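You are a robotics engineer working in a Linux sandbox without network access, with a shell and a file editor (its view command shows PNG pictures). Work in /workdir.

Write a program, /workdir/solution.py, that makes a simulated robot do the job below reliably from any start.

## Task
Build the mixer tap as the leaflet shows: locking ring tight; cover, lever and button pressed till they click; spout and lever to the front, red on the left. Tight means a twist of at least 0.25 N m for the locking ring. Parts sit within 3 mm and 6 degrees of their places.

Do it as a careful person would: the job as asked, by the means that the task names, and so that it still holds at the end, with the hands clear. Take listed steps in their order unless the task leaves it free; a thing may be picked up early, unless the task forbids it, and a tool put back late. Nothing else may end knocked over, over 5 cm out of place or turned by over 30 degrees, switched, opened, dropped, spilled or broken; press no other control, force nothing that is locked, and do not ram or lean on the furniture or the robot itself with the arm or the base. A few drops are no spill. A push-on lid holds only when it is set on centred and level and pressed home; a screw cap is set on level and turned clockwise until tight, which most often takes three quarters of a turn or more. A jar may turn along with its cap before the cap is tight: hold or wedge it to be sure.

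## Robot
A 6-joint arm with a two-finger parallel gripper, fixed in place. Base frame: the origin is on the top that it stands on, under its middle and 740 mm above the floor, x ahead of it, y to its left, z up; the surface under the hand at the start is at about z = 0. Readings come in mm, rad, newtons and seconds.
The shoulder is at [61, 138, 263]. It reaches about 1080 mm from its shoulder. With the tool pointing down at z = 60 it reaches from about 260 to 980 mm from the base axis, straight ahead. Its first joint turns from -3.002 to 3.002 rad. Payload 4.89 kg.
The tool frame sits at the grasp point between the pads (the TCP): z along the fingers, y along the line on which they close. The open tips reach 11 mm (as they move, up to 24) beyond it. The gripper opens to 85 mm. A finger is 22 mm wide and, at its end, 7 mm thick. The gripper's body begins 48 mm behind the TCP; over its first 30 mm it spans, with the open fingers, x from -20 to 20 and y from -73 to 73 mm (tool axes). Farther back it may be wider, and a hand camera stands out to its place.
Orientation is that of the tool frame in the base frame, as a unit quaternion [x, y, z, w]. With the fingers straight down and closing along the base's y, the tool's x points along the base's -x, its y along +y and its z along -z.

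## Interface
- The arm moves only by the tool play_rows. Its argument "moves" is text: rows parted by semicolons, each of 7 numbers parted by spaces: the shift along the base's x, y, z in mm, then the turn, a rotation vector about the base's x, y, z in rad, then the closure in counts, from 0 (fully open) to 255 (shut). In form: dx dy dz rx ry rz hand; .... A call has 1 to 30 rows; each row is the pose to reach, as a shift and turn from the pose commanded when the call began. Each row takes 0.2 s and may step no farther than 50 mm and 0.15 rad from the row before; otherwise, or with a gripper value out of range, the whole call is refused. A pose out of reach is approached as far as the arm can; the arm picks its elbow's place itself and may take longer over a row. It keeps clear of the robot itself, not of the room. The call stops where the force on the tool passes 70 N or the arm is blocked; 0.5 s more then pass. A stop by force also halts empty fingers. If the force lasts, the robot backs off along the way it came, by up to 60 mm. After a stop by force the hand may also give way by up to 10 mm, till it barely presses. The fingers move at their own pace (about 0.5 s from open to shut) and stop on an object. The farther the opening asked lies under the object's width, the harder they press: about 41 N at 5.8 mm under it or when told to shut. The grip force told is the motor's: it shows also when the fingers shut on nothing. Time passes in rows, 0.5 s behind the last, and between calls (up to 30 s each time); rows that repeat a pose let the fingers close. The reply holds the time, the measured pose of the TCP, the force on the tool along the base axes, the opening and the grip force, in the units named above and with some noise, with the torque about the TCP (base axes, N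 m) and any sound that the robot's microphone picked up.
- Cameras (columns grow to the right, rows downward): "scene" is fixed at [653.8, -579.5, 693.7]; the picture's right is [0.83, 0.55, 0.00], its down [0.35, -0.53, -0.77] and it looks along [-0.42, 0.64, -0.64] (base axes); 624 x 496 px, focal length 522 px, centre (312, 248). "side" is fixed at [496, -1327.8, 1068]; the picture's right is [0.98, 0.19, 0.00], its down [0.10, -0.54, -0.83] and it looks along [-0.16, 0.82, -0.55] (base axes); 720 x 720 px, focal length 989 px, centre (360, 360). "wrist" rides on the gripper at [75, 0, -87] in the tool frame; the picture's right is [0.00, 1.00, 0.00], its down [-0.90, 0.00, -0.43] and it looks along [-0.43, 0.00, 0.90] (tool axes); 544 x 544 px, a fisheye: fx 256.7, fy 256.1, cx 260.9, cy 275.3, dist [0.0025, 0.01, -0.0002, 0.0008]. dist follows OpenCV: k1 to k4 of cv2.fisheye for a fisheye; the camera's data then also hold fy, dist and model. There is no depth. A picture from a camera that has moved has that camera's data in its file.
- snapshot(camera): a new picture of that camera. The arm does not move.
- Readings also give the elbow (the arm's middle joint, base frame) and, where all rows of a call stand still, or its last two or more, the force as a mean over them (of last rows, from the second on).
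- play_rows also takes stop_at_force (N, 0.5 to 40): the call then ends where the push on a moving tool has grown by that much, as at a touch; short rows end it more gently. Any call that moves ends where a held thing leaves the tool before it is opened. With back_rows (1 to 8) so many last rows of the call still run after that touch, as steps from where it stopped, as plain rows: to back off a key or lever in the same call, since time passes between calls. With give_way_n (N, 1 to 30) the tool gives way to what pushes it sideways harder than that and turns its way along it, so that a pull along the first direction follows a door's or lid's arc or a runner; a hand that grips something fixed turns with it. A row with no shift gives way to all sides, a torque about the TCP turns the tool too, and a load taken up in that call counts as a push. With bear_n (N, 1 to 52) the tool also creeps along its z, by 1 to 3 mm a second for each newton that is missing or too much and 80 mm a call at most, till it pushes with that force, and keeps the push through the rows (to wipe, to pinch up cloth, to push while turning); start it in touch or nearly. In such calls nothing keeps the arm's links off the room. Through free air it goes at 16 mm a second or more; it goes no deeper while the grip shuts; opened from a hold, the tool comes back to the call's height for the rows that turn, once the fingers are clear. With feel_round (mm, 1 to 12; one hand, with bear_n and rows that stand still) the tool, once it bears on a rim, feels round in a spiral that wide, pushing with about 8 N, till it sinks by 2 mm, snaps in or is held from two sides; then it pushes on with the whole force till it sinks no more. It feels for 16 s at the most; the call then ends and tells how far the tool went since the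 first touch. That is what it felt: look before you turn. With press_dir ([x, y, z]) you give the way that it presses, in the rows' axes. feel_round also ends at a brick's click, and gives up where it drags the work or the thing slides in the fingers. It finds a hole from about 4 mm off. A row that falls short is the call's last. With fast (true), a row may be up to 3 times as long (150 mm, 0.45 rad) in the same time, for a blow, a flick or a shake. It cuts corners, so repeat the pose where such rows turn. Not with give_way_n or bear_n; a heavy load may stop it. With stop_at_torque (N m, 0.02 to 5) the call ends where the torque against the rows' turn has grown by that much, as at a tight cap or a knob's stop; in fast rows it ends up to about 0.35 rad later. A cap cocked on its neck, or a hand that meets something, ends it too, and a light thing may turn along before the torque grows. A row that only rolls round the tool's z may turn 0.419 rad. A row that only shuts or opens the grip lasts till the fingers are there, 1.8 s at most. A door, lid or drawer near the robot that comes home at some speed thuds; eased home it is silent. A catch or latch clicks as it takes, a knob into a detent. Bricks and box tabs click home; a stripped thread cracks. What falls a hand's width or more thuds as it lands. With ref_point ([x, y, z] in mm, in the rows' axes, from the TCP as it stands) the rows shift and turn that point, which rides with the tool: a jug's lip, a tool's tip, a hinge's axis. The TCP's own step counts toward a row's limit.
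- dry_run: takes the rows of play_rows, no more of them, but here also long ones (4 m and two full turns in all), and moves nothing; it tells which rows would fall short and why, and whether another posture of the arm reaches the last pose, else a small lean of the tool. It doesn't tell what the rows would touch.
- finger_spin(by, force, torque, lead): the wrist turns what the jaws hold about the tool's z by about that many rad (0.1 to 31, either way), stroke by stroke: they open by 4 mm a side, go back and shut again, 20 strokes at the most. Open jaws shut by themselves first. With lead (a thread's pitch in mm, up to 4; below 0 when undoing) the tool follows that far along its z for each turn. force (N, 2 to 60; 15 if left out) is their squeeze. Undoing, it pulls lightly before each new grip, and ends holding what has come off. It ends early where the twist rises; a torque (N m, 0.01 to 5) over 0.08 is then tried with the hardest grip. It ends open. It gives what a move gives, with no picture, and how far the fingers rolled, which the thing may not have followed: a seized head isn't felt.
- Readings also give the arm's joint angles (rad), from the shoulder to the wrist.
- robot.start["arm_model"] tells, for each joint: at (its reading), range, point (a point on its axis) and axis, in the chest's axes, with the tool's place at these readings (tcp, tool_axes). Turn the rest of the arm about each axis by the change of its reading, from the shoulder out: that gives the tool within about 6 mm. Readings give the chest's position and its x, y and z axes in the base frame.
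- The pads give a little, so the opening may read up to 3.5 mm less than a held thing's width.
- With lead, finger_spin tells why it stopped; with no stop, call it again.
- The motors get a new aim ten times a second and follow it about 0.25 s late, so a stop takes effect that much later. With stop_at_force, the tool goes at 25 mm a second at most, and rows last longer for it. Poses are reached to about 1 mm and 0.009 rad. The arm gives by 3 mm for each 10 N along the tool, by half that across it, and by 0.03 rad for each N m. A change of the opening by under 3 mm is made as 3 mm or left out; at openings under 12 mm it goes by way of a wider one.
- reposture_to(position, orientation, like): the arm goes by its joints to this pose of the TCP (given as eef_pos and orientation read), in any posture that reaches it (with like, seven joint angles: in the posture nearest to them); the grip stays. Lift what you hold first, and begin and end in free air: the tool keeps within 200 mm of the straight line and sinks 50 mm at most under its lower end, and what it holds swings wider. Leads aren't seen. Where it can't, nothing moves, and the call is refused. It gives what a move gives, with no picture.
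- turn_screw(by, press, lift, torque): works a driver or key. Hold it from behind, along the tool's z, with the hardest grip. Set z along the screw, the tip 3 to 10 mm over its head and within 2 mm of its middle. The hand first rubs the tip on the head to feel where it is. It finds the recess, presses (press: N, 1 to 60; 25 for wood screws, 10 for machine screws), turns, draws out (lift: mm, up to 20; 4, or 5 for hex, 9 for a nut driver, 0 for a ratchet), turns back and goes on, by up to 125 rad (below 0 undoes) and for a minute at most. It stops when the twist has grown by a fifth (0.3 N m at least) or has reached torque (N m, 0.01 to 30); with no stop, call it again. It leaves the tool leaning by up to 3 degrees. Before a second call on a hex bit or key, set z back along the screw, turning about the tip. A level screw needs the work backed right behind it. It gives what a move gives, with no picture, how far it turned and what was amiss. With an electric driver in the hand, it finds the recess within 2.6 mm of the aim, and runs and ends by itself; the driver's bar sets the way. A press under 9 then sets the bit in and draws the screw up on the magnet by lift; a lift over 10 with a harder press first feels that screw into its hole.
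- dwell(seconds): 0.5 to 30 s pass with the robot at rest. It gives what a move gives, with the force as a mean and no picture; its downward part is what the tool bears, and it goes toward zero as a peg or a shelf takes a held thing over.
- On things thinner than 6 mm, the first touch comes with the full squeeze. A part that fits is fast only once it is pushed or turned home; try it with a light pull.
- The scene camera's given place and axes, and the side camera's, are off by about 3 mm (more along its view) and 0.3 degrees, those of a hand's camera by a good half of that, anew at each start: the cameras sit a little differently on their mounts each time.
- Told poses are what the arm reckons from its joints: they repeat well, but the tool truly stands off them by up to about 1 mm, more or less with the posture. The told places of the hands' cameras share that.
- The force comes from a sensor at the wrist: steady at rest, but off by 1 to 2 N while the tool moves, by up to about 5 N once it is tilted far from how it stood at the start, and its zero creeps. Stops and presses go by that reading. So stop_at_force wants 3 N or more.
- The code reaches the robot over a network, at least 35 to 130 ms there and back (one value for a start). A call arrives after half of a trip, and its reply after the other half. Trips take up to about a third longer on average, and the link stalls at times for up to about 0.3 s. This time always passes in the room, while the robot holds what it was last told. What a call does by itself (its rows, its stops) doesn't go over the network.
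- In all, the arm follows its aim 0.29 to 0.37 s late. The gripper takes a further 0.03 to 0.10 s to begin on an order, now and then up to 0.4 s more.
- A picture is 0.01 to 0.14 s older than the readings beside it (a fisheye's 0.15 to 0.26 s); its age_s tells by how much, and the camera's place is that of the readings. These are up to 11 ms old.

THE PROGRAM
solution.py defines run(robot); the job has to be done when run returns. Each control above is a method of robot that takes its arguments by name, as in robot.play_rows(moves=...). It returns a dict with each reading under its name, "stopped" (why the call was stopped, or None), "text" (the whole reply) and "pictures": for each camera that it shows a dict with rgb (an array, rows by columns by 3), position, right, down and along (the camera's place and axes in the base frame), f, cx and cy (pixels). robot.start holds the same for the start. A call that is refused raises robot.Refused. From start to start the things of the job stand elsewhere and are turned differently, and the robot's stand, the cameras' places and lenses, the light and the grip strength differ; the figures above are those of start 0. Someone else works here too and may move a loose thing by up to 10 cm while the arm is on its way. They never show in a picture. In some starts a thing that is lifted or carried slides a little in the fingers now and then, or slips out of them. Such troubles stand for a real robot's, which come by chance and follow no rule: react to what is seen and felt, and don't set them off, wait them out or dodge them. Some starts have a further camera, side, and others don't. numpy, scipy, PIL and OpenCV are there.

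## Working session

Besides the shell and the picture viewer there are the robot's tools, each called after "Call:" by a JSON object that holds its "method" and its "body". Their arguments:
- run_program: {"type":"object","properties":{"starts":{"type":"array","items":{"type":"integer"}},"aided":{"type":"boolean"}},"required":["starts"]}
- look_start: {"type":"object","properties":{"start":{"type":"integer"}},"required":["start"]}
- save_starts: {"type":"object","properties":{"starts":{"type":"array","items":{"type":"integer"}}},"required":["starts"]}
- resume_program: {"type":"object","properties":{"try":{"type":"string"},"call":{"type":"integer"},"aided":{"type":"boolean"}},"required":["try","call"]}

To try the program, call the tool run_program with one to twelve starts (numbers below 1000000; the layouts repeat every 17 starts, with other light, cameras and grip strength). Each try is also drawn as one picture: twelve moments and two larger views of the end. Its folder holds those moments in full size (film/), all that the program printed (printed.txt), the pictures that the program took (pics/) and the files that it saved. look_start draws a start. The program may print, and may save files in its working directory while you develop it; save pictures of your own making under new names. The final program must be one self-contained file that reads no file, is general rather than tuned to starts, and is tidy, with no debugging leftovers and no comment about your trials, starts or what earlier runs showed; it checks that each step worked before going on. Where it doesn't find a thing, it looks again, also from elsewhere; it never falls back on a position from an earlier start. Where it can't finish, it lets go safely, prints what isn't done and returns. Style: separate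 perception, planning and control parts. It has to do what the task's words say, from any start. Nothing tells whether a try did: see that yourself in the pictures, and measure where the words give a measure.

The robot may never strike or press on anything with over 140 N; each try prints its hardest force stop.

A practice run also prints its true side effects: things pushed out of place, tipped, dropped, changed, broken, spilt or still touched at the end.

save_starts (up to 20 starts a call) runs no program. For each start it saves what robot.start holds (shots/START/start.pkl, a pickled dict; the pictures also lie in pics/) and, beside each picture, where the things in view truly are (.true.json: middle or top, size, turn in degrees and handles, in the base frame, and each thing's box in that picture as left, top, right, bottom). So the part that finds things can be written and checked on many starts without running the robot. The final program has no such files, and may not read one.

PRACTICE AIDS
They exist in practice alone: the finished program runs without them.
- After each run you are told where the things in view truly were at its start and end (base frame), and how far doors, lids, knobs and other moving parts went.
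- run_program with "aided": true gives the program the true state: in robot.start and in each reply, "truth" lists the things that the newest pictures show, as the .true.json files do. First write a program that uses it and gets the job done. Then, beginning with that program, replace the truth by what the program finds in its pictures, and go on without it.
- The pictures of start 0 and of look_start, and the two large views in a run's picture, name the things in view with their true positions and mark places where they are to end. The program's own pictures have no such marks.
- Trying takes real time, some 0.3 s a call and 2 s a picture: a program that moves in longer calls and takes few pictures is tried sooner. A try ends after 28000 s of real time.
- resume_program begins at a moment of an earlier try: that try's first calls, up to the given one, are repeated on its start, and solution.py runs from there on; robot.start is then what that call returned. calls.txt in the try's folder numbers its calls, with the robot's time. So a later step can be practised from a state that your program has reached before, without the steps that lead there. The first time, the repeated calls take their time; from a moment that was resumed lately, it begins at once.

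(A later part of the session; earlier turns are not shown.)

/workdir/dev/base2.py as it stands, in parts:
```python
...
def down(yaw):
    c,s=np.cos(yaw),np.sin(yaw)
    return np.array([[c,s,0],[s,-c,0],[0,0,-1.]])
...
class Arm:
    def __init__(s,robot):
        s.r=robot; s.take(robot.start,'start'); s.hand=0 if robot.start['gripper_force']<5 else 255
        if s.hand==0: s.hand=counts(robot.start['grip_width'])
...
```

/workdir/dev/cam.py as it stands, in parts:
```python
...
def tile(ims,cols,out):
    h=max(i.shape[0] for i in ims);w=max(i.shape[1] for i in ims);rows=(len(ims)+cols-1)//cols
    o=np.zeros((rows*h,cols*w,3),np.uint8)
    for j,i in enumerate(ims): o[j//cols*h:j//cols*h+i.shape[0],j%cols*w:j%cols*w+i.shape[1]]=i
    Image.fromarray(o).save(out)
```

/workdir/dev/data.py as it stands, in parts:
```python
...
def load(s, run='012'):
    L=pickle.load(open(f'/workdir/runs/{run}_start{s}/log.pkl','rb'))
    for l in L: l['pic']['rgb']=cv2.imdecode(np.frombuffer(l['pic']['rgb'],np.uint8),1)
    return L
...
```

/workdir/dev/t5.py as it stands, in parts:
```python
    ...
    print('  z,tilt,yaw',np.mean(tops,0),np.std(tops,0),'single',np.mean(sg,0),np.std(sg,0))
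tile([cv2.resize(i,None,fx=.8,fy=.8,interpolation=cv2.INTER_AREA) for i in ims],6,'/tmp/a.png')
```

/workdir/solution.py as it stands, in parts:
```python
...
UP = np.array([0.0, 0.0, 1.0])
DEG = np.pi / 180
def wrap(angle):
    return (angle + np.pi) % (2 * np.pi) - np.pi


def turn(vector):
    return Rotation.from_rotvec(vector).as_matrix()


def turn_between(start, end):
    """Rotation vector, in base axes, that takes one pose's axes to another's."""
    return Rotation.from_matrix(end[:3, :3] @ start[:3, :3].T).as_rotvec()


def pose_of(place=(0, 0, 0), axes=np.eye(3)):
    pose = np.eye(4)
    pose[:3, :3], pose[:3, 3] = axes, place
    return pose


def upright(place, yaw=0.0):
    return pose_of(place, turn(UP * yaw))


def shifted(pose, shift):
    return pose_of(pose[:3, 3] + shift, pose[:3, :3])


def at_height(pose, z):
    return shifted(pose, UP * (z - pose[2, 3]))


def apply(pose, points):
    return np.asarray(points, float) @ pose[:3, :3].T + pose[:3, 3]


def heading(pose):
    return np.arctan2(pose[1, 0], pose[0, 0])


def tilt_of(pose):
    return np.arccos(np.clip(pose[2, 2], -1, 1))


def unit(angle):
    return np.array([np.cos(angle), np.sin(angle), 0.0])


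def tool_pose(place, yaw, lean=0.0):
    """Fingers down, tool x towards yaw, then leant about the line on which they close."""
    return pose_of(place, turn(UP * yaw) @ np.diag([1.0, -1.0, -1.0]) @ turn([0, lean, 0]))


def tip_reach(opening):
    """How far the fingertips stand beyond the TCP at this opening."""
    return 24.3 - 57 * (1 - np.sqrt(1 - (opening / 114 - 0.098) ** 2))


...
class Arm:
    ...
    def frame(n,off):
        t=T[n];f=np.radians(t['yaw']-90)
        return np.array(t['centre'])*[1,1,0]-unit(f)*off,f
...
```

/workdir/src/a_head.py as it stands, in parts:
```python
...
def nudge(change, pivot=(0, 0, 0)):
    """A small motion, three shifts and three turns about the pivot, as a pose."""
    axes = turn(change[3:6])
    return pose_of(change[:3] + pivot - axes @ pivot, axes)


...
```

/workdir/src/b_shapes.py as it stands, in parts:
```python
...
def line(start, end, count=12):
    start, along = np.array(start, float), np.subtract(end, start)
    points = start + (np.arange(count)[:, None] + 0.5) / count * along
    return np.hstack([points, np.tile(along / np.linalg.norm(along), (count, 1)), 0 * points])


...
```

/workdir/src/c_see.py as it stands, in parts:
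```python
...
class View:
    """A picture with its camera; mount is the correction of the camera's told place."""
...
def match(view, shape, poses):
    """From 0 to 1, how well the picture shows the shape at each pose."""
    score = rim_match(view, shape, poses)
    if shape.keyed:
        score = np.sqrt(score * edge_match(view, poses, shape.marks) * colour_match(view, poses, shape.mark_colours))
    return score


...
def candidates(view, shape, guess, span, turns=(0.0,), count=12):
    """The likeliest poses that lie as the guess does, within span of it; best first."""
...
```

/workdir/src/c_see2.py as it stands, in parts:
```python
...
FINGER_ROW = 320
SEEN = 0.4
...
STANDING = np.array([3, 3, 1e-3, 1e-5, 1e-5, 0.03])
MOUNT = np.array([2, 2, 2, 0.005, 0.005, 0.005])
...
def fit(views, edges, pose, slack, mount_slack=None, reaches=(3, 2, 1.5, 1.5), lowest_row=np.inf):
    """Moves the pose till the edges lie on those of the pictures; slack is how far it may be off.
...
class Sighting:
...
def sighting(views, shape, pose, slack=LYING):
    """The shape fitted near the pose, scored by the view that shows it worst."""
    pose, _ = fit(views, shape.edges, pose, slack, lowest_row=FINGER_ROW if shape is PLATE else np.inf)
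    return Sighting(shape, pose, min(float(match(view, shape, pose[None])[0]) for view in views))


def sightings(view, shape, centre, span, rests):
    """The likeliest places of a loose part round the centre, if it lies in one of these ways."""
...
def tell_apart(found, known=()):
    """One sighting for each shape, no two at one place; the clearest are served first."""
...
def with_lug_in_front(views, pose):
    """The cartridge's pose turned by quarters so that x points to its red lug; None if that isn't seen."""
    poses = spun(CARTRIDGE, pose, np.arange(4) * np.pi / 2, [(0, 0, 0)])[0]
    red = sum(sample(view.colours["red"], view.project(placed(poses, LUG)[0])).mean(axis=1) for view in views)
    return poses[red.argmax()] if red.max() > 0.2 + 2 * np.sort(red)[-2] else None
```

```bash
cd /workdir; cat >> src/c_see2.py <<'E'


def in_hand(view, shape, tool, held):
    """A held part's sighting in the tool's frame, given where it was in the hand before."""
    expected = tool @ held
    close = sighting([view], shape, expected, HELD)
    slid = [shifted(nudge(np.r_[0, 0, 0, tool[:3, 1] * pitch], shape.top(expected)) @ expected, tool[:3, :3] @ (x, 0, z))
            for x in np.arange(-9, 9.5) for z in np.arange(-4, 12.5) for pitch in np.arange(-12, 13, 3) * DEG]
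    loose = sighting([view], shape, slid[match(view, shape, np.array(slid)).argmax()], SLID)
    best = loose if loose.score > close.score + 0.06 else close
    print('   hand', shape.name, 'close %.2f' % close.score, delta(tool, expected, close.pose, shape), 'loose %.2f' % loose.score, delta(tool, expected, loose.pose, shape))  # DBG
    return Sighting(shape, np.linalg.inv(tool) @ best.pose, best.score)


def delta(frame, a, b, shape):  # DBG
    return '[%.1f %.1f %.1f | %.1f %.1f %.1f]' % (*((shape.top(b) - shape.top(a)) @ frame[:3, :3]), *(turn_between(a, b) @ frame[:3, :3] / DEG))  # DBG
E
sed -i 's/^MOUNT = /HELD = np.array([0.2, 0.2, 0.2, 0.003, 0.003, 0.01])\nSLID = np.array([2, 2, 2, 0.03, 0.03, 0.05])\nMOUNT = /' src/c_see2.py
cat > src/d_route.py <<'E'


# ------------------------------------------------------------------ planning: what is in the way
# Obstacles are upright columns, one row each: x, y, radius, height of the top.

FIRST_AXIS = np.array([60.0, 0.0])
STAND = np.array([(x, y, 20, 100) for x in range(-100, 131, 23) for y in range(-195, 111, 17)
                  if x == 130 or y in (-195, 111)], float)


def columns(shape, pose):
    """Columns that enclose a part."""
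    spots = [(0, 0, shape.height, shape.radius)]
    if shape.bar_tip:
        length, half_width, z = shape.bar_tip
        spots += [(x, 0, z, half_width + 2) for x in np.linspace(shape.radius, length - 5, 9)]
    spots = np.array(spots, float)
    return np.insert(apply(pose, spots[:, :3]), 2, spots[:, 3], axis=1)


def leaflet_columns(body):
    """The leaflet leans back from a line behind the tap."""
    spots = apply(body, [(-95 - back, side, min(20 + 2 * back, 270))
                         for back in range(0, 181, 20) for side in range(-290, 291, 29)])
    return np.insert(spots, 2, 18, axis=1)


def hand_points(opening):
    """Points on the underside of the fingers, the gripper's body and the camera, in the tool's frame."""
    half, tip = opening / 2, tip_reach(opening)
    profile = [(11, half, tip), (11, half + 7.5, tip), (11, half + 9, tip - 18), (14, half + 14, tip - 30),
               (19, half + 24, tip - 45), (19, half / 2 + 46, -35), (20, 63 + opening / 8.5, -48), (38, 20, -48)]
    points = [(x * along, y * side, z) for x, y, z in profile for along in (-1, 0, 1) for side in (-1, 1)]
    return np.array(points + [(x, y, -65) for x in (60, 100) for y in (-25, 0, 25)])


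def underside(shape):
    points = [arc(shape.radius, 0, 8)[:, :3]]
    if shape.bar_tip:
        length, _, z = shape.bar_tip
        points.append(line((shape.radius, 0, z / 3), (length + 5, 0, z / 2), 6)[:, :3])
    return np.vstack(points)


def gaps(points, obstacles):
    """Level and upright distance from each point to each column."""
    level = np.linalg.norm(points[:, None, :2] - obstacles[:, :2], axis=2) - obstacles[:, 2]
    return level, points[:, None, 2] - obstacles[:, 3]


def clearance(points, obstacles):
    return np.maximum(*gaps(points, obstacles)).min()


def safe_height(pose, points, obstacles):
    """The lowest TCP height here at which these points of the tool pass over everything."""
    points = apply(pose, points)
    level, above = gaps(points, obstacles)
    return pose[2, 3] + np.max(12 - above[level < 28], initial=55 - points[:, 2].min())


# ------------------------------------------------------------------ planning: routes

WRIST_OFFSET = 131.0
ROLL_LIMIT = 2.85
INNER_RADIUS = 295.0


def radius_of(place):
    return np.linalg.norm(np.asarray(place)[:2] - FIRST_AXIS)


def first_joint(place):
    x, y = np.asarray(place)[:2] - FIRST_AXIS
    return np.arctan2(y, x) - np.arcsin(min(1.0, WRIST_OFFSET / np.hypot(x, y)))


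def neutral_yaw(place):
    """The tool's heading at this place when the wrist's roll is in the middle of its range."""
    return first_joint(place) + np.pi


def ceiling(place):
    """How high the TCP may be here before the elbow leans back into the pole on the robot's stand."""
    forearm = np.sqrt(max(radius_of(place) ** 2 - WRIST_OFFSET ** 2, 0)) - 25
    return 439 - np.sqrt(392 ** 2 - forearm ** 2) if first_joint(place) > 0.42 and forearm < 392 else np.inf


def split_tool(pose):
    """The wrist's roll and the remaining lean (a rotation vector in tool axes) of a tool pose."""
    _, _, z, w = Rotation.from_matrix(pose[:3, :3] @ np.diag([1.0, -1.0, -1.0])).as_quat()
    yaw = 2 * np.arctan2(z, w)
    lean = Rotation.from_matrix(tool_pose((0, 0, 0), yaw)[:3, :3].T @ pose[:3, :3]).as_rotvec()
    return wrap(neutral_yaw(pose[:3, 3]) - yaw), lean


def outward(place, distance):
    return place + np.append(place[:2] - FIRST_AXIS, 0) * distance / radius_of(place)


def route(start, goal, points, obstacles):
    """Waypoints: straight up, over the obstacles and round the robot, straight down."""
    (roll0, lean0), (roll1, lean1) = split_tool(start), split_tool(goal)
    a, b = start[:3, 3], goal[:3, 3]
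    length = np.linalg.norm((b - a)[:2])
    shares = np.linspace(0, 1, int(max(length / 25, abs(roll1 - roll0) / 0.25)) + 2)
    places = a + np.outer(shares, b - a)
    detours = 1.5 * length * np.minimum(shares, 1 - shares)

    def pose_at(place, share):
        level = tool_pose(place, neutral_yaw(place) - roll0 - (roll1 - roll0) * share)
        return level @ pose_of(axes=turn(lean0 + (lean1 - lean0) * share))

    for _ in range(3):
        floors = np.array([safe_height(pose_at(*at), points, obstacles) for at in zip(places, shares)])
        floors = np.minimum(np.maximum.accumulate(floors), np.maximum.accumulate(floors[::-1])[::-1])
        for k, floor in enumerate(floors):
            while detours[k] > 5 and (radius_of(places[k]) < INNER_RADIUS or ceiling(places[k]) < floor):
                places[k], detours[k] = outward(places[k], 5), detours[k] - 5
    places[:, 2] = np.maximum(floors, np.minimum(places[:, 2], [ceiling(place) for place in places]))
    return [pose_at(*at) for at in zip(places, shares)] + [goal]


def blend(start, end, share):
    place = start[:3, 3] + (end[:3, 3] - start[:3, 3]) * share
    return pose_of(place, turn(turn_between(start, end) * share) @ start[:3, :3])


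def in_steps(start, waypoints, step, swing=0.13):
    """The way through the waypoints, cut into poses no more than step and swing apart."""
    way = [start, *waypoints]
    sizes = [max(np.linalg.norm(b[:3, 3] - a[:3, 3]) / step, np.linalg.norm(turn_between(a, b)) / swing, 1e-6)
             for a, b in zip(way, way[1:])]
    ends = np.cumsum([0, *sizes])
    count = int(np.ceil(ends[-1]))
    spots = np.interp(np.arange(1, count) * ends[-1] / count, ends, np.arange(len(way)))
    return [blend(way[int(spot)], way[int(spot) + 1], spot % 1) for spot in spots] + [way[-1]]


def viewpoints(target, height, turns=(0, -1, 1, -2, 2), setbacks=(75, 115, 155)):
    """Tool poses from which the hand camera sees the target; with a setback of 75 it is right above it."""
    for setback in setbacks:
        for angle in turns:
            yaw = neutral_yaw(target) + angle
            place = target - unit(yaw) * setback
            yield tool_pose((*place[:2], max(min(height, ceiling(place)), 0.7 * height)), yaw)
E
cat > src/e_plan.py <<'E'


# ------------------------------------------------------------------ planning: the steps and their grasps

ANY_WAY = np.arange(0, 360, 15) * DEG
CLEAR_OF_BAR = np.array([0, 15, -15, 30, -30, 180, 165, -165, 150, -150]) * DEG
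ON_FLATS = np.array([0, 90, 180, 270]) * DEG


@dataclass(eq=False)
class Step:
    """One step of the leaflet. Heights are those of the part's underside, unless said otherwise."""
    shape: Shape
    width: float        # the opening read when the part is held
    tips: float         # the fingertips' height above the part's underside
    grips: np.ndarray   # headings of the tool, from the part's front, at which it can be held
    entry: float        # the height at which it first meets the tap
    release: float      # the height at which it is let go
    seat: float         # the height at which it ends
    push: float = 0.0   # the force with which it is pressed till it clicks

    @property
    def opening(self):
        return self.width + 13


STEPS = [
    Step(SLIP_RING, 53.0, 1.5, ANY_WAY, entry=105, release=47, seat=35),
    Step(SPOUT, 52.0, 19.0, CLEAR_OF_BAR, entry=105, release=43, seat=43),
    Step(CARTRIDGE, 9.2, 54.0, ON_FLATS, entry=105, release=75, seat=75),
    Step(LOCKING_RING, 50.0, 8.0, ANY_WAY, entry=122, release=100, seat=96),
    Step(COVER, 58.5, 6.0, ANY_WAY, entry=121, release=96, seat=96, push=26),
    Step(LEVER, 39.5, 7.0, CLEAR_OF_BAR, entry=147, release=131, seat=131, push=26),
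    Step(BUTTON, 17.9, 9.0, ANY_WAY, entry=159, release=152, seat=152, push=12),
]


def grip_on(step, yaw, lean):
    """The tool's pose in the part's frame when it holds the part."""
    pads = tool_pose(UP * (step.tips + 4 + 8 * abs(lean)), yaw, lean)
    return pads @ pose_of(UP * (4 - tip_reach(step.width)))


def over_tap(step, held, body, height):
    """The tool's pose that has the held part on the tap's axis at this height, facing the front."""
    tool = body @ pose_of(UP * height) @ np.linalg.inv(held)
    if step.shape.keyed:
        return tool
    return nudge(np.r_[0, 0, 0, UP * (heading(body) - heading(tool))], body[:3, 3]) @ tool


def grasps(step, pose, body, obstacles):
    """Ways to hold the part, as tool poses in its frame; the roomiest and most upright come first."""
    options = []
    hand = hand_points(step.opening)
    for yaw in step.grips:
        for lean in (0, 0.2, -0.2, 0.4, -0.4, 0.55, -0.55):
            grip = grip_on(step, yaw, lean)
            at_tap = over_tap(step, np.linalg.inv(grip), body, step.seat)
            rolls = [abs(split_tool(tool)[0]) for tool in (pose @ grip, at_tap)]
            room = clearance(apply(pose @ grip, hand), obstacles)
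            if max(rolls) < ROLL_LIMIT:
                cost = (60 * abs(lean) - min(room, 14) - 4 * min(room, 2) + 0.5 * rolls[0]
                        + 1.5 * abs(wrap(heading(at_tap) - heading(body))))
                options.append((cost, grip))
    return [grip for _, grip in sorted(options, key=lambda option: option[0])]
E
cat > src/f_arm.py <<'E'


# ------------------------------------------------------------------ control: the arm

GIVE = 0.3  # mm that the arm yields for each newton along the tool


class Setback(Exception):
    """A step went wrong and has to be begun again."""


class Arm:
    """Absolute moves on top of play_rows; keeps track of the commanded pose."""

    def __init__(self, robot):
        self.robot = robot
        self.reading = robot.start
        self.adopt_measured()
        self.closure = self.counts(self.width)
        self.free_force = 0.0
        self.clicks = 0

    @staticmethod
    def counts(opening):
        return int(round(np.interp(opening, [0, 17.9, 35.3, 52.1, 65.2, 85.1], [255, 200, 150, 100, 60, 0])))

    @property
    def measured(self):
        return pose_of(self.reading["eef_pos"], Rotation.from_quat(self.reading["orientation"]).as_matrix())

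    @property
    def width(self):
        return self.reading["grip_width"]

    @property
    def z(self):
        return self.reading["eef_pos"][2]

    @property
    def push(self):
        """How hard the tool presses down."""
        return self.reading["wrist_force"][2] - self.free_force

    def tare(self):
        self.free_force = self.reading["wrist_force"][2]

    def note(self, reply):
        self.reading = reply
        sounds = [text for text in reply["text"].splitlines() if text.startswith("heard")]
        self.clicks += any("snap" in text or "click" in text for text in sounds)
        extra = [t for t in reply['text'].splitlines() if not t.startswith(('time_s', 'eef_pos', 'orientation', 'wrist_force', 'moment', 'grip_width', 'gripper_force', 'joint', 'elbow', 'chest', 'mean', 'picture'))]  # DBG
        print('      t%.0f %s F%s w%.1f %s' % (reply['time_s'], np.round(reply['eef_pos'], 1), np.round(reply['wrist_force'], 1), self.width, ' / '.join(extra)))  # DBG
        return reply

    def adopt_measured(self):
        self.pose, self.samples = self.measured, 1

    def rows(self, poses):
        return "; ".join(
            "%.2f %.2f %.2f %.5f %.5f %.5f %d"
            % (*(pose[:3, 3] - self.pose[:3, 3]), *turn_between(self.pose, pose), self.closure)
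            for pose in poses)

    def send(self, poses, **options):
        """One call; False if it was stopped."""
        reply = self.note(self.robot.play_rows(moves=self.rows(poses), **options))
        self.pose = poses[-1]
        return not reply["stopped"]

    def play(self, poses):
        """Runs through the poses in free air; False if the arm was stopped or fell short."""
        for first in range(0, len(poses), 15):
            arrived = self.send(poses[first:first + 15])
            off = np.linalg.norm(self.measured[:3, 3] - self.pose[:3, 3])
            if not arrived or off > 4 or np.linalg.norm(turn_between(self.pose, self.measured)) > 0.03:
                self.adopt_measured()
                return False
            self.samples = min(self.samples + 1, 6)
            self.pose = blend(self.pose, self.measured, 1 / self.samples)
        return True

    def follow(self, waypoints, step=36.0):
        return self.play(in_steps(self.pose, waypoints, step) + [waypoints[-1]])

    def reaches(self, waypoints):
        some = waypoints[:-2:len(waypoints) // 20 + 2] + waypoints[-2:]
        return "every row is in reach" in self.robot.dry_run(moves=self.rows(some))["text"]

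    def lower(self, z, force, step):
        """Straight down to this height; False if it met something before."""
        poses = in_steps(self.pose, [at_height(self.pose, z)], step)
        for first in range(0, len(poses), 30):
            if not self.send(poses[first:first + 30], stop_at_force=force):
                self.pose = at_height(self.pose, self.z - GIVE * max(self.push, 0))
                return False
        return True

    def bear(self, force, rows=6, spin=0.0, **options):
        """Presses straight down with this force, perhaps turning, and then stops pressing."""
        poses = [self.pose @ upright((0, 0, 0), spin * (k + 1) / rows) for k in range(rows)]
        self.send(poses, bear_n=force, press_dir=[0, 0, -1], **options)
        pressed = self.z
        for _ in range(3):
            if self.push > 2.5:
                self.send([shifted(self.pose, UP * GIVE * self.push)] * 2)
        self.adopt_measured()
        return pressed

    def rise(self, z, step=15.0):
        """Straight up to this height, out of whatever the tool is touching."""
        if z > self.pose[2, 3]:
            self.follow([at_height(self.pose, z)], step)

    def set_opening(self, opening):
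        self.closure = self.counts(opening)
        self.send([self.pose] * 2)

    def spin(self, angle, torque):
        """Screws what the jaws hold; tells how far it went and whether the torque was reached."""
        reply = self.note(self.robot.finger_spin(by=angle, force=30, torque=torque, lead=1.5 * np.sign(angle)))
        self.adopt_measured()
        self.closure = self.counts(self.width)
        return abs(reply["fingers rolled"]), "torque asked" in (reply["stopped"] or "")

    def picture(self, camera="wrist"):
        print('      picture')  # DBG
        return self.robot.snapshot(camera=camera)["pictures"][camera]
E
cat > src/g_job.py <<'E'


# ------------------------------------------------------------------ control: the job

LOOKOUT_HEIGHT = 350.0
BOARD_PLACES = [(50, -290, 0), (50, 290, 0)]
OTHER_PLACES = [(60, 0, 0), (170, -150, 0), (170, 150, 0), (40, -430, 0), (40, 430, 0)]


class Job:
    def __init__(self, robot):
        self.arm = Arm(robot)
        self.mount = np.eye(4)
        self.body = None
        self.fixtures = STAND
        self.loose = {}
        self.built = []
        self.load = None

    # ---- getting about

    def obstacles(self, without=None):
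        things = [(shape, seen.pose) for shape, seen in self.loose.items() if shape is not without]
        if self.body is not None:
            things += [(BODY, self.body)] + [(step.shape, self.seat_of(step)) for step in self.built]
        return np.vstack([self.fixtures] + [columns(*thing) for thing in things])

    def seat_of(self, step):
        return self.body @ pose_of(UP * step.seat)

    def way_to(self, goal):
        points = hand_points(self.arm.width)
        if self.load:
            points = np.vstack([points, apply(self.load.pose, underside(self.load.shape))])
        return route(self.arm.pose, goal, points, self.obstacles())

    def go(self, goal):
        if not self.arm.follow(self.way_to(goal), 25.0 if self.load else 36.0):
            raise Setback("the arm was stopped on its way")

    def view(self):
        return View(self.arm.picture(), self.mount)

    def view_from(self, poses):
        """A picture from the first of these poses that is in reach, if any is."""
        for pose in poses:
            if abs(split_tool(pose)[0]) < ROLL_LIMIT and self.arm.reaches(self.way_to(pose)):
                self.go(pose)
                return self.view()
        return None

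    # ---- finding the tap body

    def lookouts(self):
        """Pictures of the whole worktop, from more and more places."""
        self.arm.rise(LOOKOUT_HEIGHT, 36.0)
        yield self.view()
        yield View(self.arm.picture("scene"))
        for bearing in (0.0, 0.7, -0.7, 1.3):
            place = np.append(FIRST_AXIS, LOOKOUT_HEIGHT) + 520 * unit(bearing)
            view = self.view_from([tool_pose(place, neutral_yaw(place))])
            if view:
                yield view

    def find_body(self):
        for view in self.lookouts():
            guess = candidates(view, BODY, pose_of((450, 100, 0)), 650)[0]
            if match(view, BODY, guess[None])[0] > 0.25 and self.measure_body(guess[:3, 3]):
                self.fixtures = np.vstack([STAND, leaflet_columns(self.body)])
                return
            self.arm.rise(LOOKOUT_HEIGHT, 36.0)
        raise Setback("the tap body is not to be seen")

    def measure_body(self, place):
        """Looks at the body from several sides, which also tells how the hand camera sits."""
        self.body = None
        above = self.view_from(viewpoints(place, 300, setbacks=(40, 90)))
        seen = above and sighting([above], BODY, candidates(above, BODY, pose_of(place), 110)[0], STANDING)
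        if not seen or seen.score < SEEN:
            return False
        self.body = seen.pose
        views = [self.view_from(viewpoints(seen.pose[:3, 3], height, [angle], [0]))
                 for angle, height in ((0.8, 220), (1.6, 150), (0, 150), (-1.6, 150))]
        views = [view for view in views if view]
        if len(views) < 3:
            return False
        pose, mount = fit(views, BODY.edges, seen.pose, STANDING, MOUNT, (7, 5, 3, 2, 1.5, 1.5), FINGER_ROW)
        print('body', pose[:3, 3].round(1), '%.1f' % (heading(pose) / DEG), mount[:3, 3].round(1), [round(float(match(view, BODY, pose[None])[0]), 2) for view in views])  # DBG
        if min(match(view, BODY, pose[None])[0] for view in views) < SEEN:
            return False
        self.body, self.mount = pose, mount
        return True

    def track_body(self, view):
        """Takes the body's place from its plate in this picture; tells how far it has moved."""
        seen = sighting([view], PLATE, self.body, STANDING)
        if seen.score < 0.55:
            guess = candidates(view, PLATE, self.body, 115, np.arange(-24, 25, 4) * DEG)[0]
            seen = max(seen, sighting([view], PLATE, guess, STANDING), key=lambda one: one.score)
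        print('   plate %.2f' % seen.score, delta(self.body, self.body, seen.pose, PLATE))  # DBG
        if seen.score < 0.3:
            raise Setback("the tap's plate is not to be seen")
        moved = np.linalg.norm((seen.pose - self.body)[:2, 3])
        self.body = seen.pose
        return moved

    # ---- finding the parts

    def survey(self, wanted, first=()):
        """Looks over the worktop, place after place, till the wanted parts are found."""
        shapes = [step.shape for step in STEPS if step not in self.built]
        for shape in wanted:
            self.loose.pop(shape, None)
        found = []
        for count, place in enumerate([*first, *apply(self.body, BOARD_PLACES + OTHER_PLACES + BOARD_PLACES)]):
            view = self.view_from(viewpoints(place, 250 if count < 7 else 190))
            if view is None:
                continue
            for shape in shapes:
                thorough = shape in wanted and shape not in self.loose and (len(wanted) == 1 or count > 1)
                found += sightings(view, shape, place, 200, shape.rests if thorough else shape.rests[:1])
            self.loose.update(tell_apart(found + list(self.loose.values())))
            print('survey', count, {s.name: (o.pose[:3, 3].round().tolist(), round(o.score, 2)) for s, o in self.loose.items()})  # DBG
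            if all(shape in self.loose for shape in wanted):
                return

    def spot(self, view, shape):
        """The part in a close picture: where it was, or else anywhere near by."""
        last = self.loose[shape]
        seen = sighting([view], shape, candidates(view, shape, last.pose, 8)[0])
        if seen.score < 0.6:
            others = [other for other in self.loose.values() if other is not last]
            found = sightings(view, shape, last.pose[:3, 3], 125, shape.rests)
            seen = tell_apart(found + [seen], others).get(shape, seen)
        print('   spot', shape.name, '%.2f' % seen.score, shape.top(seen.pose).round(1), 'tilt %.1f' % (tilt_of(seen.pose) / DEG), delta(np.eye(4), last.pose, seen.pose, shape))  # DBG
        if seen.score < SEEN:
            del self.loose[shape]
            raise Setback(f"the {shape.name} is not where it was")
        self.loose[shape] = seen
        return np.linalg.norm(shape.top(seen.pose) - shape.top(last.pose))

    def inspect(self, shape):
        """Close pictures of a loose part, taken while it lay still."""
        if shape not in self.loose:
            self.survey([shape])
        for _ in range(4):
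            if shape not in self.loose:
                break
            top = shape.top(self.loose[shape].pose)
            views = [self.view_from(viewpoints(top, top[2] + 70))]
            if views[0] is None:
                raise Setback(f"the {shape.name} is out of reach")
            if self.spot(views[0], shape) < 25:
                return self.find_lug(views) if shape is CARTRIDGE else views
        raise Setback(f"the {shape.name} is not to be seen")

    def find_lug(self, views):
        """Looks round the cartridge till its lug shows."""
        seen = self.loose[CARTRIDGE]
        top = CARTRIDGE.top(seen.pose)
        for angle in (0.0, 2.1, -2.1, 1.0, -1.0, 2.7):
            view = self.view_from(viewpoints(top, top[2] + 45, [angle], [0, 30]))
            if view:
                views.append(view)
                seen = sighting(views, CARTRIDGE, seen.pose)
                pose = with_lug_in_front(views, seen.pose)
                if pose is not None:
                    self.loose[CARTRIDGE] = Sighting(CARTRIDGE, pose, seen.score)
                    return views
        raise Setback("the cartridge's lug is not to be seen")

    # ---- taking a part

    def choose_grip(self, step, failed):
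        pose = self.loose[step.shape].pose
        for grip in grasps(step, pose, self.body, self.obstacles(without=step.shape)):
            tool = pose @ grip
            if any(np.linalg.norm((tool - other)[:3, 3]) < 8 and abs(tool[:3, 1] @ other[:3, 1]) > 0.97 for other in failed):
                continue
            at_tap = over_tap(step, np.linalg.inv(grip), self.body, step.release)
            if self.arm.reaches(self.way_to(tool)) and self.arm.reaches(self.way_to(at_tap)):
                print('   grip yaw %.0f lean %.0f room %.1f' % (heading(grip) / DEG, np.arccos(-grip[2, 2]) / DEG, clearance(apply(tool, hand_points(step.opening)), self.obstacles(step.shape))))  # DBG
                return grip
        failed.clear()
        raise Setback(f"the {step.shape.name} is out of reach")

    def take(self, step, failed):
        """Picks the part up; grasps that went wrong are noted in failed and not tried again."""
        arm, shape = self.arm, step.shape
        arm.closure = arm.counts(85)
        views = self.inspect(shape)
        grip = self.choose_grip(step, failed)
        pose = self.loose[shape].pose
        self.go(shifted(pose @ grip, UP * (shape.height - step.tips + 42)))
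        seen = sighting(views + [self.view()], shape, pose)
        print('   both %.2f' % seen.score, shape.top(seen.pose).round(1), 'tilt %.1f' % (tilt_of(seen.pose) / DEG), delta(np.eye(4), pose, seen.pose, shape))  # DBG
        if seen.score < SEEN - 0.05:
            raise Setback(f"the {shape.name} has moved")
        pose = levelled(shape, seen.pose)
        self.loose[shape] = Sighting(shape, pose, seen.score)
        tool = pose @ grip
        arm.closure = arm.counts(step.opening)
        arm.follow([shifted(tool, UP * (shape.height - step.tips + 12))], 15.0)
        if not arm.lower(tool[2, 3], 7, 4.0):
            failed.append(tool)
            raise Setback(f"the fingers met something beside the {shape.name}")
        arm.send([tool] * 2)
        held = np.linalg.inv(arm.measured) @ pose
        held[1, 3] -= (held @ (0, 0, step.tips, 1))[1]
        arm.set_opening(max(step.width - 10, 0))
        if abs(arm.width - step.width) > 3:
            failed.append(tool)
            raise Setback(f"the fingers did not close on the {shape.name}")
        self.load = Sighting(shape, held, seen.score)
        self.source = self.loose.pop(shape)

    def check_load(self, step):
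        if abs(self.arm.width - step.width) > 4:
            raise Setback(f"the {step.shape.name} has slipped out")

    # ---- putting it on the tap

    def line_up(self, step):
        """Brings the held part over the tap, by pictures of both; gives the tool's pose at the release."""
        stack = max([BODY.height] + [done.seat + done.shape.height for done in self.built])
        for _ in range(4):
            self.go(over_tap(step, self.load.pose, self.body, stack + 15))
            self.check_load(step)
            view = self.view()
            moved = self.track_body(view)
            self.load = in_hand(view, step.shape, self.arm.measured, self.load.pose)
            if moved < 10:
                break
        return over_tap(step, self.load.pose, self.body, step.release)

    def put_on(self, step):
        """Lowers the held part to its place, feeling for the way in where it is caught."""
        arm = self.arm
        for attempt in range(4):
            goal = self.line_up(step)
            arm.follow([shifted(goal, UP * (step.entry - step.release + 22))], 12.0)
            arm.follow([shifted(goal, UP * (step.entry - step.release + 6))], 8.0)
            arm.tare()
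            clicks = arm.clicks
            print('   aim off', (arm.measured - goal)[:2, 3].round(2), 'goal z %.1f' % goal[2, 3])  # DBG
            free = arm.lower(goal[2, 3] - (0 if step.shape is SLIP_RING else 4), 6, 2.5)
            print('   lowered gap %.1f' % (arm.z - goal[2, 3]))  # DBG
            for reach in (3, 5):
                if not free and arm.z > goal[2, 3] + 2.5:
                    self.check_load(step)
                    arm.bear(12, feel_round=reach)
                    print('   felt gap %.1f' % (arm.z - goal[2, 3]))  # DBG
            self.check_load(step)
            if step.push and arm.clicks == clicks and arm.z < goal[2, 3] + 4:
                arm.bear(step.push)
                print('   pressed gap %.1f' % (arm.z - goal[2, 3]))  # DBG
            if arm.z < goal[2, 3] + 2.5:
                arm.set_opening(step.opening)
                self.load = None
                return arm.clicks > clicks
        raise Setback(f"the {step.shape.name} does not go on")

    def tighten(self, step):
        """Starts the locking ring on its thread and screws it down."""
        arm = self.arm
        grip = self.body @ pose_of(UP * step.release) @ grip_on(step, 0, 0)
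        arm.follow([grip], 5.0)
        arm.set_opening(step.width - 10)
        arm.bear(6, spin=1.5, stop_at_torque=0.4)
        arm.set_opening(step.opening)
        arm.follow([grip], 5.0)
        rolled = 0.0
        for _ in range(4):
            angle, tight = arm.spin(25, 0.45)
            rolled += angle
            if tight:
                break
        arm.set_opening(step.opening)
        print('   rolled %.1f' % rolled, tight)  # DBG

    def look_at_tap(self, step):
        self.go(self.body @ tool_pose((0, 0, step.seat + step.shape.height + 60), 0))
        view = self.view()
        self.track_body(view)
        for done in self.built:  # DBG
            if done is step or done.shape is SPOUT:  # DBG
                s = sighting([view], done.shape, self.seat_of(done), np.array([.5, .5, 2, .01, .01, .1]))  # DBG
                print('   seated', done.shape.name, '%.2f' % s.score, delta(self.body, self.seat_of(done), s.pose, done.shape))  # DBG

    def let_go(self):
        """Puts a held part back where it came from, and lifts the open hand clear."""
        arm = self.arm
        if self.load and arm.width > 3 and self.arm.reading["gripper_force"] > 5:
            tool = self.source.pose @ np.linalg.inv(self.load.pose)
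            arm.follow(self.way_to(shifted(tool, UP * 15)), 25.0)
            arm.lower(tool[2, 3] - 5, 5, 2.5)
            self.loose[self.load.shape] = self.source
        self.load = None
        arm.set_opening(min(arm.width + 12, 85))
        arm.rise(safe_height(arm.pose, hand_points(arm.width), self.obstacles()))

    def carry_out(self, step):
        failed = []
        for _ in range(6):
            try:
                print('STEP', step.shape.name)  # DBG
                self.take(step, failed)
                clicked = self.put_on(step)
                print('   clicked', clicked)  # DBG
                if step.shape is LOCKING_RING:
                    self.tighten(step)
                self.built.append(step)
                self.look_at_tap(step)
                return
            except Setback as setback:
                print(f"Trying again: {setback}.")
                if step in self.built:
                    return
                self.let_go()
        raise Setback(f"the {step.shape.name} could not be fitted")


def run(robot):
    job = Job(robot)
    try:
        job.find_body()
        job.survey([step.shape for step in STEPS])
        for step in STEPS:
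            job.carry_out(step)
        print("The tap is built.")
    except (Setback, robot.Refused) as trouble:
        job.let_go()
        print(f"Stopped: {trouble}. Not done:", ", ".join(step.shape.name for step in STEPS if step not in job.built))
    job.arm.rise(min(280, ceiling(job.arm.pose[:3, 3])))
E
cat >> src/c_see2.py <<'E'


def levelled(shape, pose):
    """The pose set quite upright if it is so within what a picture can tell."""
    if shape is SPOUT or tilt_of(pose) > 4 * DEG:
        return pose
    return upright(shape.top(pose) - UP * shape.height, heading(pose))
E
cat > build.sh <<'E'
#!/bin/sh
cd /workdir
cat src/[a-z]_*.py > /tmp/all.py
if [ "$1" = final ]; then grep -v '# DBG$' /tmp/all.py | python3 -c "
import sys,re
print(re.sub(r'\n{4,}','\n\n\n',sys.stdin.read()).rstrip())" > solution.py; else cp /tmp/all.py solution.py; fi
python3 -c "import ast;ast.parse(open('solution.py').read())" && python3 -m pyflakes solution.py 2>/dev/null; wc -l solution.py
E
chmod +x build.sh; ./build.sh; grep -h -B1 -A14 "fingers rolled" runs/009_start5/printed.txt runs/008_start5/printed.txt| head -30; ls src
```

```text
1148 solution.py
 154.8 fine       [351.9, -20.5, 129.1] yaw 179.8 tilt [0.11 0.11] F [-0.5, -0.9, 0.1] M [0.14, -0.05, -0.01] w 61.9 0.0  
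 229.2 spin       [352.7, -18.9, 124.6] yaw 126.9 tilt [ 0.   -0.26] F [-0.5, -0.4, -0.2] M [0.07, -0.06, 0.0] w 74.5 0.0 the twist at the wrist rose to the torque asked for ['mean force: [-0.59, -0.35, -0.02]', 'fingers rolled: 17.471', 'strokes: 8', 'stopped: the twist at the wrist rose to the torque asked for']
time_s: 229.2
eef_pos: [352.7, -18.9, 124.6]
orientation: [0.447, 0.895, -0.002, 0.001]
wrist_force: [-0.5, -0.4, -0.2]
mean force: [-0.59, -0.35, -0.02]
moment: [0.07, -0.06, 0.0]
grip_width: 74.5
gripper_force: 0.0
joint angles: [-0.538, -0.171, 0.0, 2.676, 2.508, 1.573, 0.389]
elbow: [1.0, 43.0, 682.1]
chest position: [0.1, 0.1, 262.9]
chest axes: [[1.0, 0.0, 0.0], [0.0, 1.0, 0.0], [0.0, 0.0, 1.0]]
fingers rolled: 17.471
strokes: 8
stopped: the twist at the wrist rose to the torque asked for
      TRUTH swivel spout [301.0, -19.0, 70.0] -90.0 1 [41.0, 100.0] {}
      TRUTH locking ring [352.0, -19.0, 108.0] -107.0 0 [96.0, 121.0] {}
      TRUTH tap body [330.0, -19.0, 53.0] -89.0 0 [0.0, 105.0] {}
 241.9 spin       [352.4, -19.3, 124.5] yaw 114.4 tilt [-0.03 -0.25] F [-0.7, -1.3, 0.4] M [0.2, -0.11, -0.01] w 74.5 0.0 the twist at the wrist rose to the torque asked for ['mean force: [-0.84, -1.26, 0.33]', 'fingers rolled: 0.14', 'strokes: 2', 'stopped: the twist at the wrist rose to the torque asked for']
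time_s: 241.9
eef_pos: [352.4, -19.3, 124.5]
orientation: [0.542, 0.841, -0.002, 0.001]
wrist_force: [-0.7, -1.3, 0.4]
mean force: [-0.84, -1.26, 0.33]
moment: [0.2, -0.11, -0.01]
grip_width: 74.5
gripper_force: 0.0
joint angles: [-0.538, -0.171, 0.0, 2.677, 2.508, 1.574, 0.607]
a_head.py
b_shapes.py
c_see.py
c_see2.py
d_route.py
e_plan.py
f_arm.py
g_job.py
```

Call:
{"method": "run_program", "body": {"starts": [5]}}

```text
start 5: the program ran to its end; ended at 394 s after 223 calls; force stops 0; side effects: none; picture: runs/013_start5/film.png
truly, at the start (base frame, mm): slip ring middle [214.0, 328.0, 19.0], turned -101.0 degrees; swivel spout middle [270.0, 188.0, 35.0], turned -101.0 degrees; ceramic cartridge middle [343.0, 247.0, 44.0], turned 175.0 degrees; locking ring middle [346.0, -258.0, 21.0], turned -86.0 degrees; dome cover middle [255.0, -411.0, 23.0], turned -14.0 degrees; tap lever middle [385.0, -347.0, 30.0], turned 104.0 degrees; index button middle [394.0, -270.0, 16.0], turned 93.0 degrees; lever board middle [296.0, -331.0, 11.0], turned -86.0 degrees; leaflet middle [552.0, 0.0, 133.0], turned -90.0 degrees; tap body middle [331.0, -20.0, 53.0], turned -90.0 degrees
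truly, at the end (base frame, mm): slip ring middle [352.0, -20.0, 39.0], turned -146.0 degrees; swivel spout middle [301.0, -19.0, 70.0], turned -92.0 degrees; ceramic cartridge middle [350.0, -20.0, 111.0], turned -92.0 degrees; locking ring middle [352.0, -21.0, 108.0], turned -58.0 degrees; dome cover middle [352.0, -21.0, 111.0], turned 56.0 degrees; tap lever middle [312.0, -20.0, 153.0], turned -91.0 degrees; index button middle [394.0, -270.0, 16.0], turned 93.0 degrees; lever board middle [296.0, -331.0, 11.0], turned -86.0 degrees; leaflet middle [552.0, 0.0, 133.0], turned -90.0 degrees; tap body middle [329.0, -20.0, 53.0], turned -91.0 degrees
      t345 [ 393.9 -270.8   91.1] F[-1.6 -0.5 -0.7] w85.1 
STEP button
      t348 [ 435.5 -333.8  127.8] F[-1.  -1.6  0.1] w85.1 
      t350 [ 434.9 -333.6   94.8] F[-0.6 -0.3  0.5] w85.1 
      picture
   spot button 0.91 [ 393.8 -270.9   24.5] tilt 0.4 [-0.3 0.1 -0.0 | -0.1 -0.0 0.2]
   grip yaw -150 lean nan room 14.7
      t354 [ 397.2 -275.6   91.2] F[-0.8 -0.6  0.1] w85.1 
      t355 [ 394.1 -270.6   90.3] F[-0.4 -1.  -0.2] w85.1 
      picture
   both 0.00 [ 393.8 -270.9   22.7] tilt 0.8 [-0.0 0.0 -1.8 | 0.3 -0.5 0.1]
Trying again: the button has moved.
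      t356 [ 394.  -270.7   90.3] F[-0.3 -0.6 -0.2] w85.1 
STEP button
      t360 [ 435.  -333.1  128.1] F[-1.2 -1.3 -0.4] w85.1 
      t361 [ 434.6 -334.    94.7] F[-0.2 -0.6 -0.1] w85.1 
      picture
   spot button 0.92 [ 393.9 -271.1   24.5] tilt 0.5 [0.1 -0.2 0.0 | -0.1 -0.0 -0.6]
   grip yaw -150 lean nan room 14.7
      t365 [ 393.6 -270.7   91.1] F[-0.6 -1.5 -0.3] w85.1 
      t366 [ 393.6 -270.7   91. ] F[-0.2 -1.5 -0.4] w85.1 
      picture
   both 0.00 [ 393.9 -271.1   22.7] tilt 0.9 [-0.1 0.0 -1.9 | 0.4 -0.5 0.4]
Trying again: the button has moved.
      t367 [ 393.6 -270.7   91. ] F[-0.3 -1.3 -0.5] w85.1 
STEP button
      t371 [ 434.8 -334.2   94.3] F[-0.9 -0.4  0.1] w85.1 
      t372 [ 434.8 -334.    94.2] F[-0.9 -0.3  0.1] w85.1 
      picture
   spot button 0.92 [ 394.  -271.    24.6] tilt 0.6 [0.1 0.1 0.1 | -0.2 -0.0 0.2]
   grip yaw -150 lean nan room 14.6
      t376 [ 396.8 -276.3   91.2] F[-0.9 -1.  -0.1] w85.1 
      t377 [ 393.6 -270.9   91.3] F[-0.7 -1.3  0.2] w85.1 
      picture
   both 0.00 [ 393.9 -271.    22.1] tilt 0.9 [-0.1 0.0 -2.5 | 0.4 -0.5 0.4]
Trying again: the button has moved.
      t378 [ 393.4 -271.    91.2] F[-0.6 -1.2  0. ] w85.1 
STEP button
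      t382 [ 434.8 -333.9  128.3] F[-0.7 -1.   0.2] w85.1 
      t383 [ 435.2 -334.    94.6] F[-1.1 -0.6  0.3] w85.1 
      picture
   spot button 0.91 [ 394.2 -271.    24.7] tilt 0.8 [0.2 0.0 0.1 | -0.1 -0.0 -0.2]
   grip yaw -150 lean nan room 14.4
      t387 [ 394.1 -270.8   90.7] F[-0.1 -1.3 -0.9] w85.1 
      t388 [ 394.  -270.8   90.6] F[-0.1 -1.1 -0.9] w85.1 
      picture
   both 0.00 [ 394.2 -271.    25. ] tilt 1.0 [0.0 -0.0 0.4 | -0.0 -0.3 0.3]
Trying again: the button has moved.
      t390 [ 394.  -270.8   90.6] F[-0.3 -0.9 -1. ] w85.1 
      t391 [ 394.  -270.8   90.6] F[-0.5 -1.1 -0.9] w85.1 
Stopped: the button could not be fitted. Not done: button
      t394 [ 394.1 -271.   280.4] F[-1.  -1.   0.1] w85.1
```

```bash
cd /workdir/runs/013_start5; grep -v '^      ' printed.txt | head -70 | cut -c1-230; ls pics/*.png | tail -3
```

```text
body [352.4 -20.3   0. ] -179.9 [-0.2  1.6  2.3] [0.74, 0.58, 0.56, 0.62]
survey 0 {'slip ring': ([212.0, 327.0, 15.0], 0.9), 'cartridge': ([342.0, 245.0, 8.0], 0.8), 'spout': ([322.0, 178.0, 8.0], 0.58)}
survey 1 {'slip ring': ([212.0, 327.0, 15.0], 0.9), 'cartridge': ([342.0, 245.0, 8.0], 0.8), 'spout': ([322.0, 178.0, 8.0], 0.58), 'locking ring': ([346.0, -258.0, 9.0], 0.79), 'cover': ([255.0, -411.0, 8.0], 0.79), 'lever': ([346
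STEP slip ring
   spot slip ring 0.92 [213.4 326.8  23. ] tilt 0.9 [1.0 -0.3 -0.1 | -0.8 -0.4 0.0]
   grip yaw -135 lean 0 room 48.8
   both 0.79 [213.3 326.7  21. ] tilt 0.7 [-0.1 -0.1 -2.1 | 0.7 -0.1 0.8]
   plate 0.45 [-0.0 0.2 -0.0 | -0.0 -0.0 0.0]
   hand slip ring close 0.34 [0.2 -0.1 0.3 | -0.0 0.2 0.0] loose 0.63 [-0.4 -1.2 -1.7 | -2.0 -1.6 -0.1]
   aim off [ 0.54 -0.21] goal z 66.9
   lowered gap 0.0
   clicked False
   plate 0.43 [-0.2 -0.3 0.0 | -0.0 -0.0 0.0]
   seated slip ring 0.26 [0.6 -0.3 -2.7 | -0.1 -0.2 -4.7]
STEP spout
   spot spout 0.66 [318.  177.9  61.2] tilt 5.1 [-0.4 -0.1 1.0 | -0.0 -1.1 -0.2]
   grip yaw 30 lean 0 room 9.5
   both 0.66 [317.9 177.9  60.5] tilt 3.1 [-0.1 0.0 -0.6 | -0.1 2.0 -0.5]
   plate 0.32 [0.8 0.0 0.0 | 0.0 0.0 -0.0]
   hand spout close 0.34 [-0.5 -0.3 -0.1 | 0.0 0.1 0.5] loose 0.73 [-1.7 -0.3 0.2 | -0.9 1.9 0.3]
   aim off [ 0.21 -0.01] goal z 82.5
   lowered gap 33.0
   felt gap -0.8
   clicked False
   plate 0.50 [-0.5 -0.1 -0.0 | -0.0 -0.0 0.0]
   seated spout 0.73 [0.5 -0.2 -0.3 | 0.2 0.8 -0.2]
STEP cartridge
   spot cartridge 0.90 [342.2 244.2  79.7] tilt 0.1 [0.4 -0.7 -0.2 | -0.0 0.0 -89.0]
   grip yaw 0 lean 0 room 60.1
   both 0.57 [342.  244.3  79.1] tilt 0.2 [-0.2 0.0 0.3 | -0.1 0.1 0.7]
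   plate 0.55 [-0.2 0.3 0.0 | -0.0 0.0 -0.1]
   hand cartridge close 0.19 [0.6 -0.7 0.2 | -0.1 -0.1 -0.0] loose 0.20 [1.6 0.7 -1.2 | 3.0 -0.2 2.0]
   aim off [ 0.18 -0.02] goal z 153.4
   lowered gap -1.2
   clicked False
   plate 0.56 [0.2 -0.0 0.0 | -0.0 0.0 -0.0]
   seated spout 0.70 [0.9 -0.1 0.6 | -0.2 1.4 0.3]
   seated cartridge 0.65 [0.3 -0.0 -0.6 | -0.0 0.0 -0.8]
STEP locking ring
   spot locking ring 0.86 [ 345.5 -258.3   32.5] tilt 0.9 [-0.2 0.3 -1.0 | -0.0 -0.4 0.3]
   grip yaw 120 lean 0 room 15.5
   both 0.85 [ 345.7 -258.1   33.1] tilt 1.1 [0.2 0.1 0.6 | -0.5 -0.2 3.9]
   plate 0.50 [-0.3 -0.2 0.0 | -0.0 0.0 -0.0]
   hand locking ring close 0.55 [0.2 -0.8 0.3 | 0.1 0.1 0.0] loose 0.51 [-1.5 -0.4 2.7 | 0.5 -2.3 -0.0]
   aim off [0.17 0.14] goal z 129.4
   lowered gap -0.0
   clicked False
   rolled 17.5 True
   plate 0.49 [1.0 0.7 0.0 | -0.0 0.0 -0.8]
   seated spout 0.37 [0.0 -0.3 -0.5 | -0.6 0.3 -0.4]
   seated locking ring 0.57 [0.0 0.0 -0.1 | 0.0 0.1 -0.0]
STEP cover
   spot cover 0.71 [ 254.6 -411.4   38.1] tilt 1.3 [-0.5 -0.4 0.6 | -0.2 -0.9 0.0]
   grip yaw 105 lean 0 room 25.3
   both 0.69 [ 254.7 -411.3   36.7] tilt 0.9 [0.2 0.1 -1.4 | -0.4 0.3 5.0]
   plate 0.57 [0.2 -0.2 -0.0 | 0.0 0.0 -0.0]
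   hand cover close 0.50 [0.4 -0.5 0.1 | 0.1 -0.1 0.0] loose 0.51 [0.5 -0.5 0.2 | 0.8 -0.7 0.0]
   aim off [-0.33  0.01] goal z 121.4
   lowered gap -0.4
   pressed gap -5.5
   clicked True
   plate 0.45 [-0.0 0.5 0.0 | 0.0 0.0 0.1]
   seated spout 0.44 [-0.9 -0.1 1.5 | -0.1 0.8 -0.4]
   seated cover 0.62 [-0.0 0.1 -0.3 | -0.1 0.1 2.8]
STEP lever
   spot lever 0.70 [ 346.  -357.5   38.2] tilt 1.3 [0.4 -0.4 -0.5 | -0.6 0.4 0.3]
   grip yaw 0 lean 0 room 33.6
   both 0.71 [ 346.1 -357.3   37.4] tilt 1.4 [0.2 0.2 -0.8 | -0.5 1.1 -0.2]
   plate 0.46 [-0.3 -0.7 -0.0 | -0.0 0.0 0.1]
   hand lever close 0.54 [0.7 -0.3 0.3 | 0.1 0.2 -0.6] loose 0.58 [-6.4 -0.2 9.6 | -1.6 -6.1 0.1]
pics/241_wrist.png
pics/246_wrist.png
pics/251_wrist.png
```

```bash
cd /workdir/dev; cat > pm.py <<'E'
import sys,glob,cv2,numpy as np
from PIL import Image
from cam import tile
# usage: pm.py run idx,idx,... [crop]
fs=sorted(glob.glob(f'/workdir/runs/{sys.argv[1]}/pics/*wrist.png'))[1:]
ims=[]
for i in sys.argv[2].split(','):
    im=np.array(Image.open(fs[int(i)]).convert('RGB'))
    if len(sys.argv)>3: im=cv2.resize(im[200:440,142:382],None,fx=2,fy=2,interpolation=cv2.INTER_CUBIC)
    cv2.putText(im,fs[int(i)][-13:-10],(5,20),0,.7,(255,0,255),2);ims.append(im)
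tile(ims,min(4,len(ims)),'/tmp/a.png');print(len(fs))
E
python3 pm.py 013_start5 -2,-1
```

```text
45
```

View /tmp/a.png

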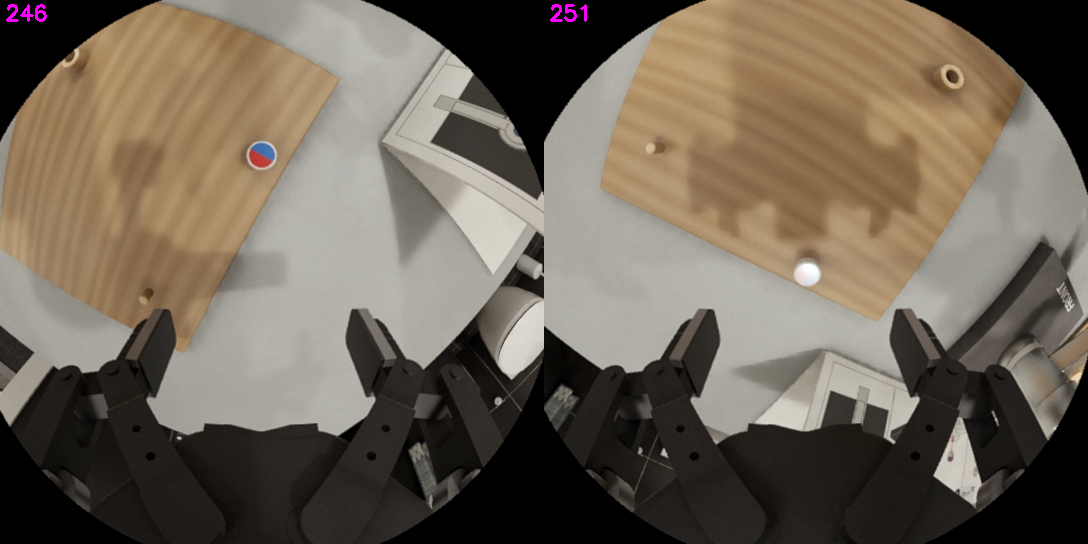

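```bash
cd /workdir/dev; python3 pm.py 013_start5 10,11,14,15,20,21,24,25,28,29,32,33
```

```text
45
```

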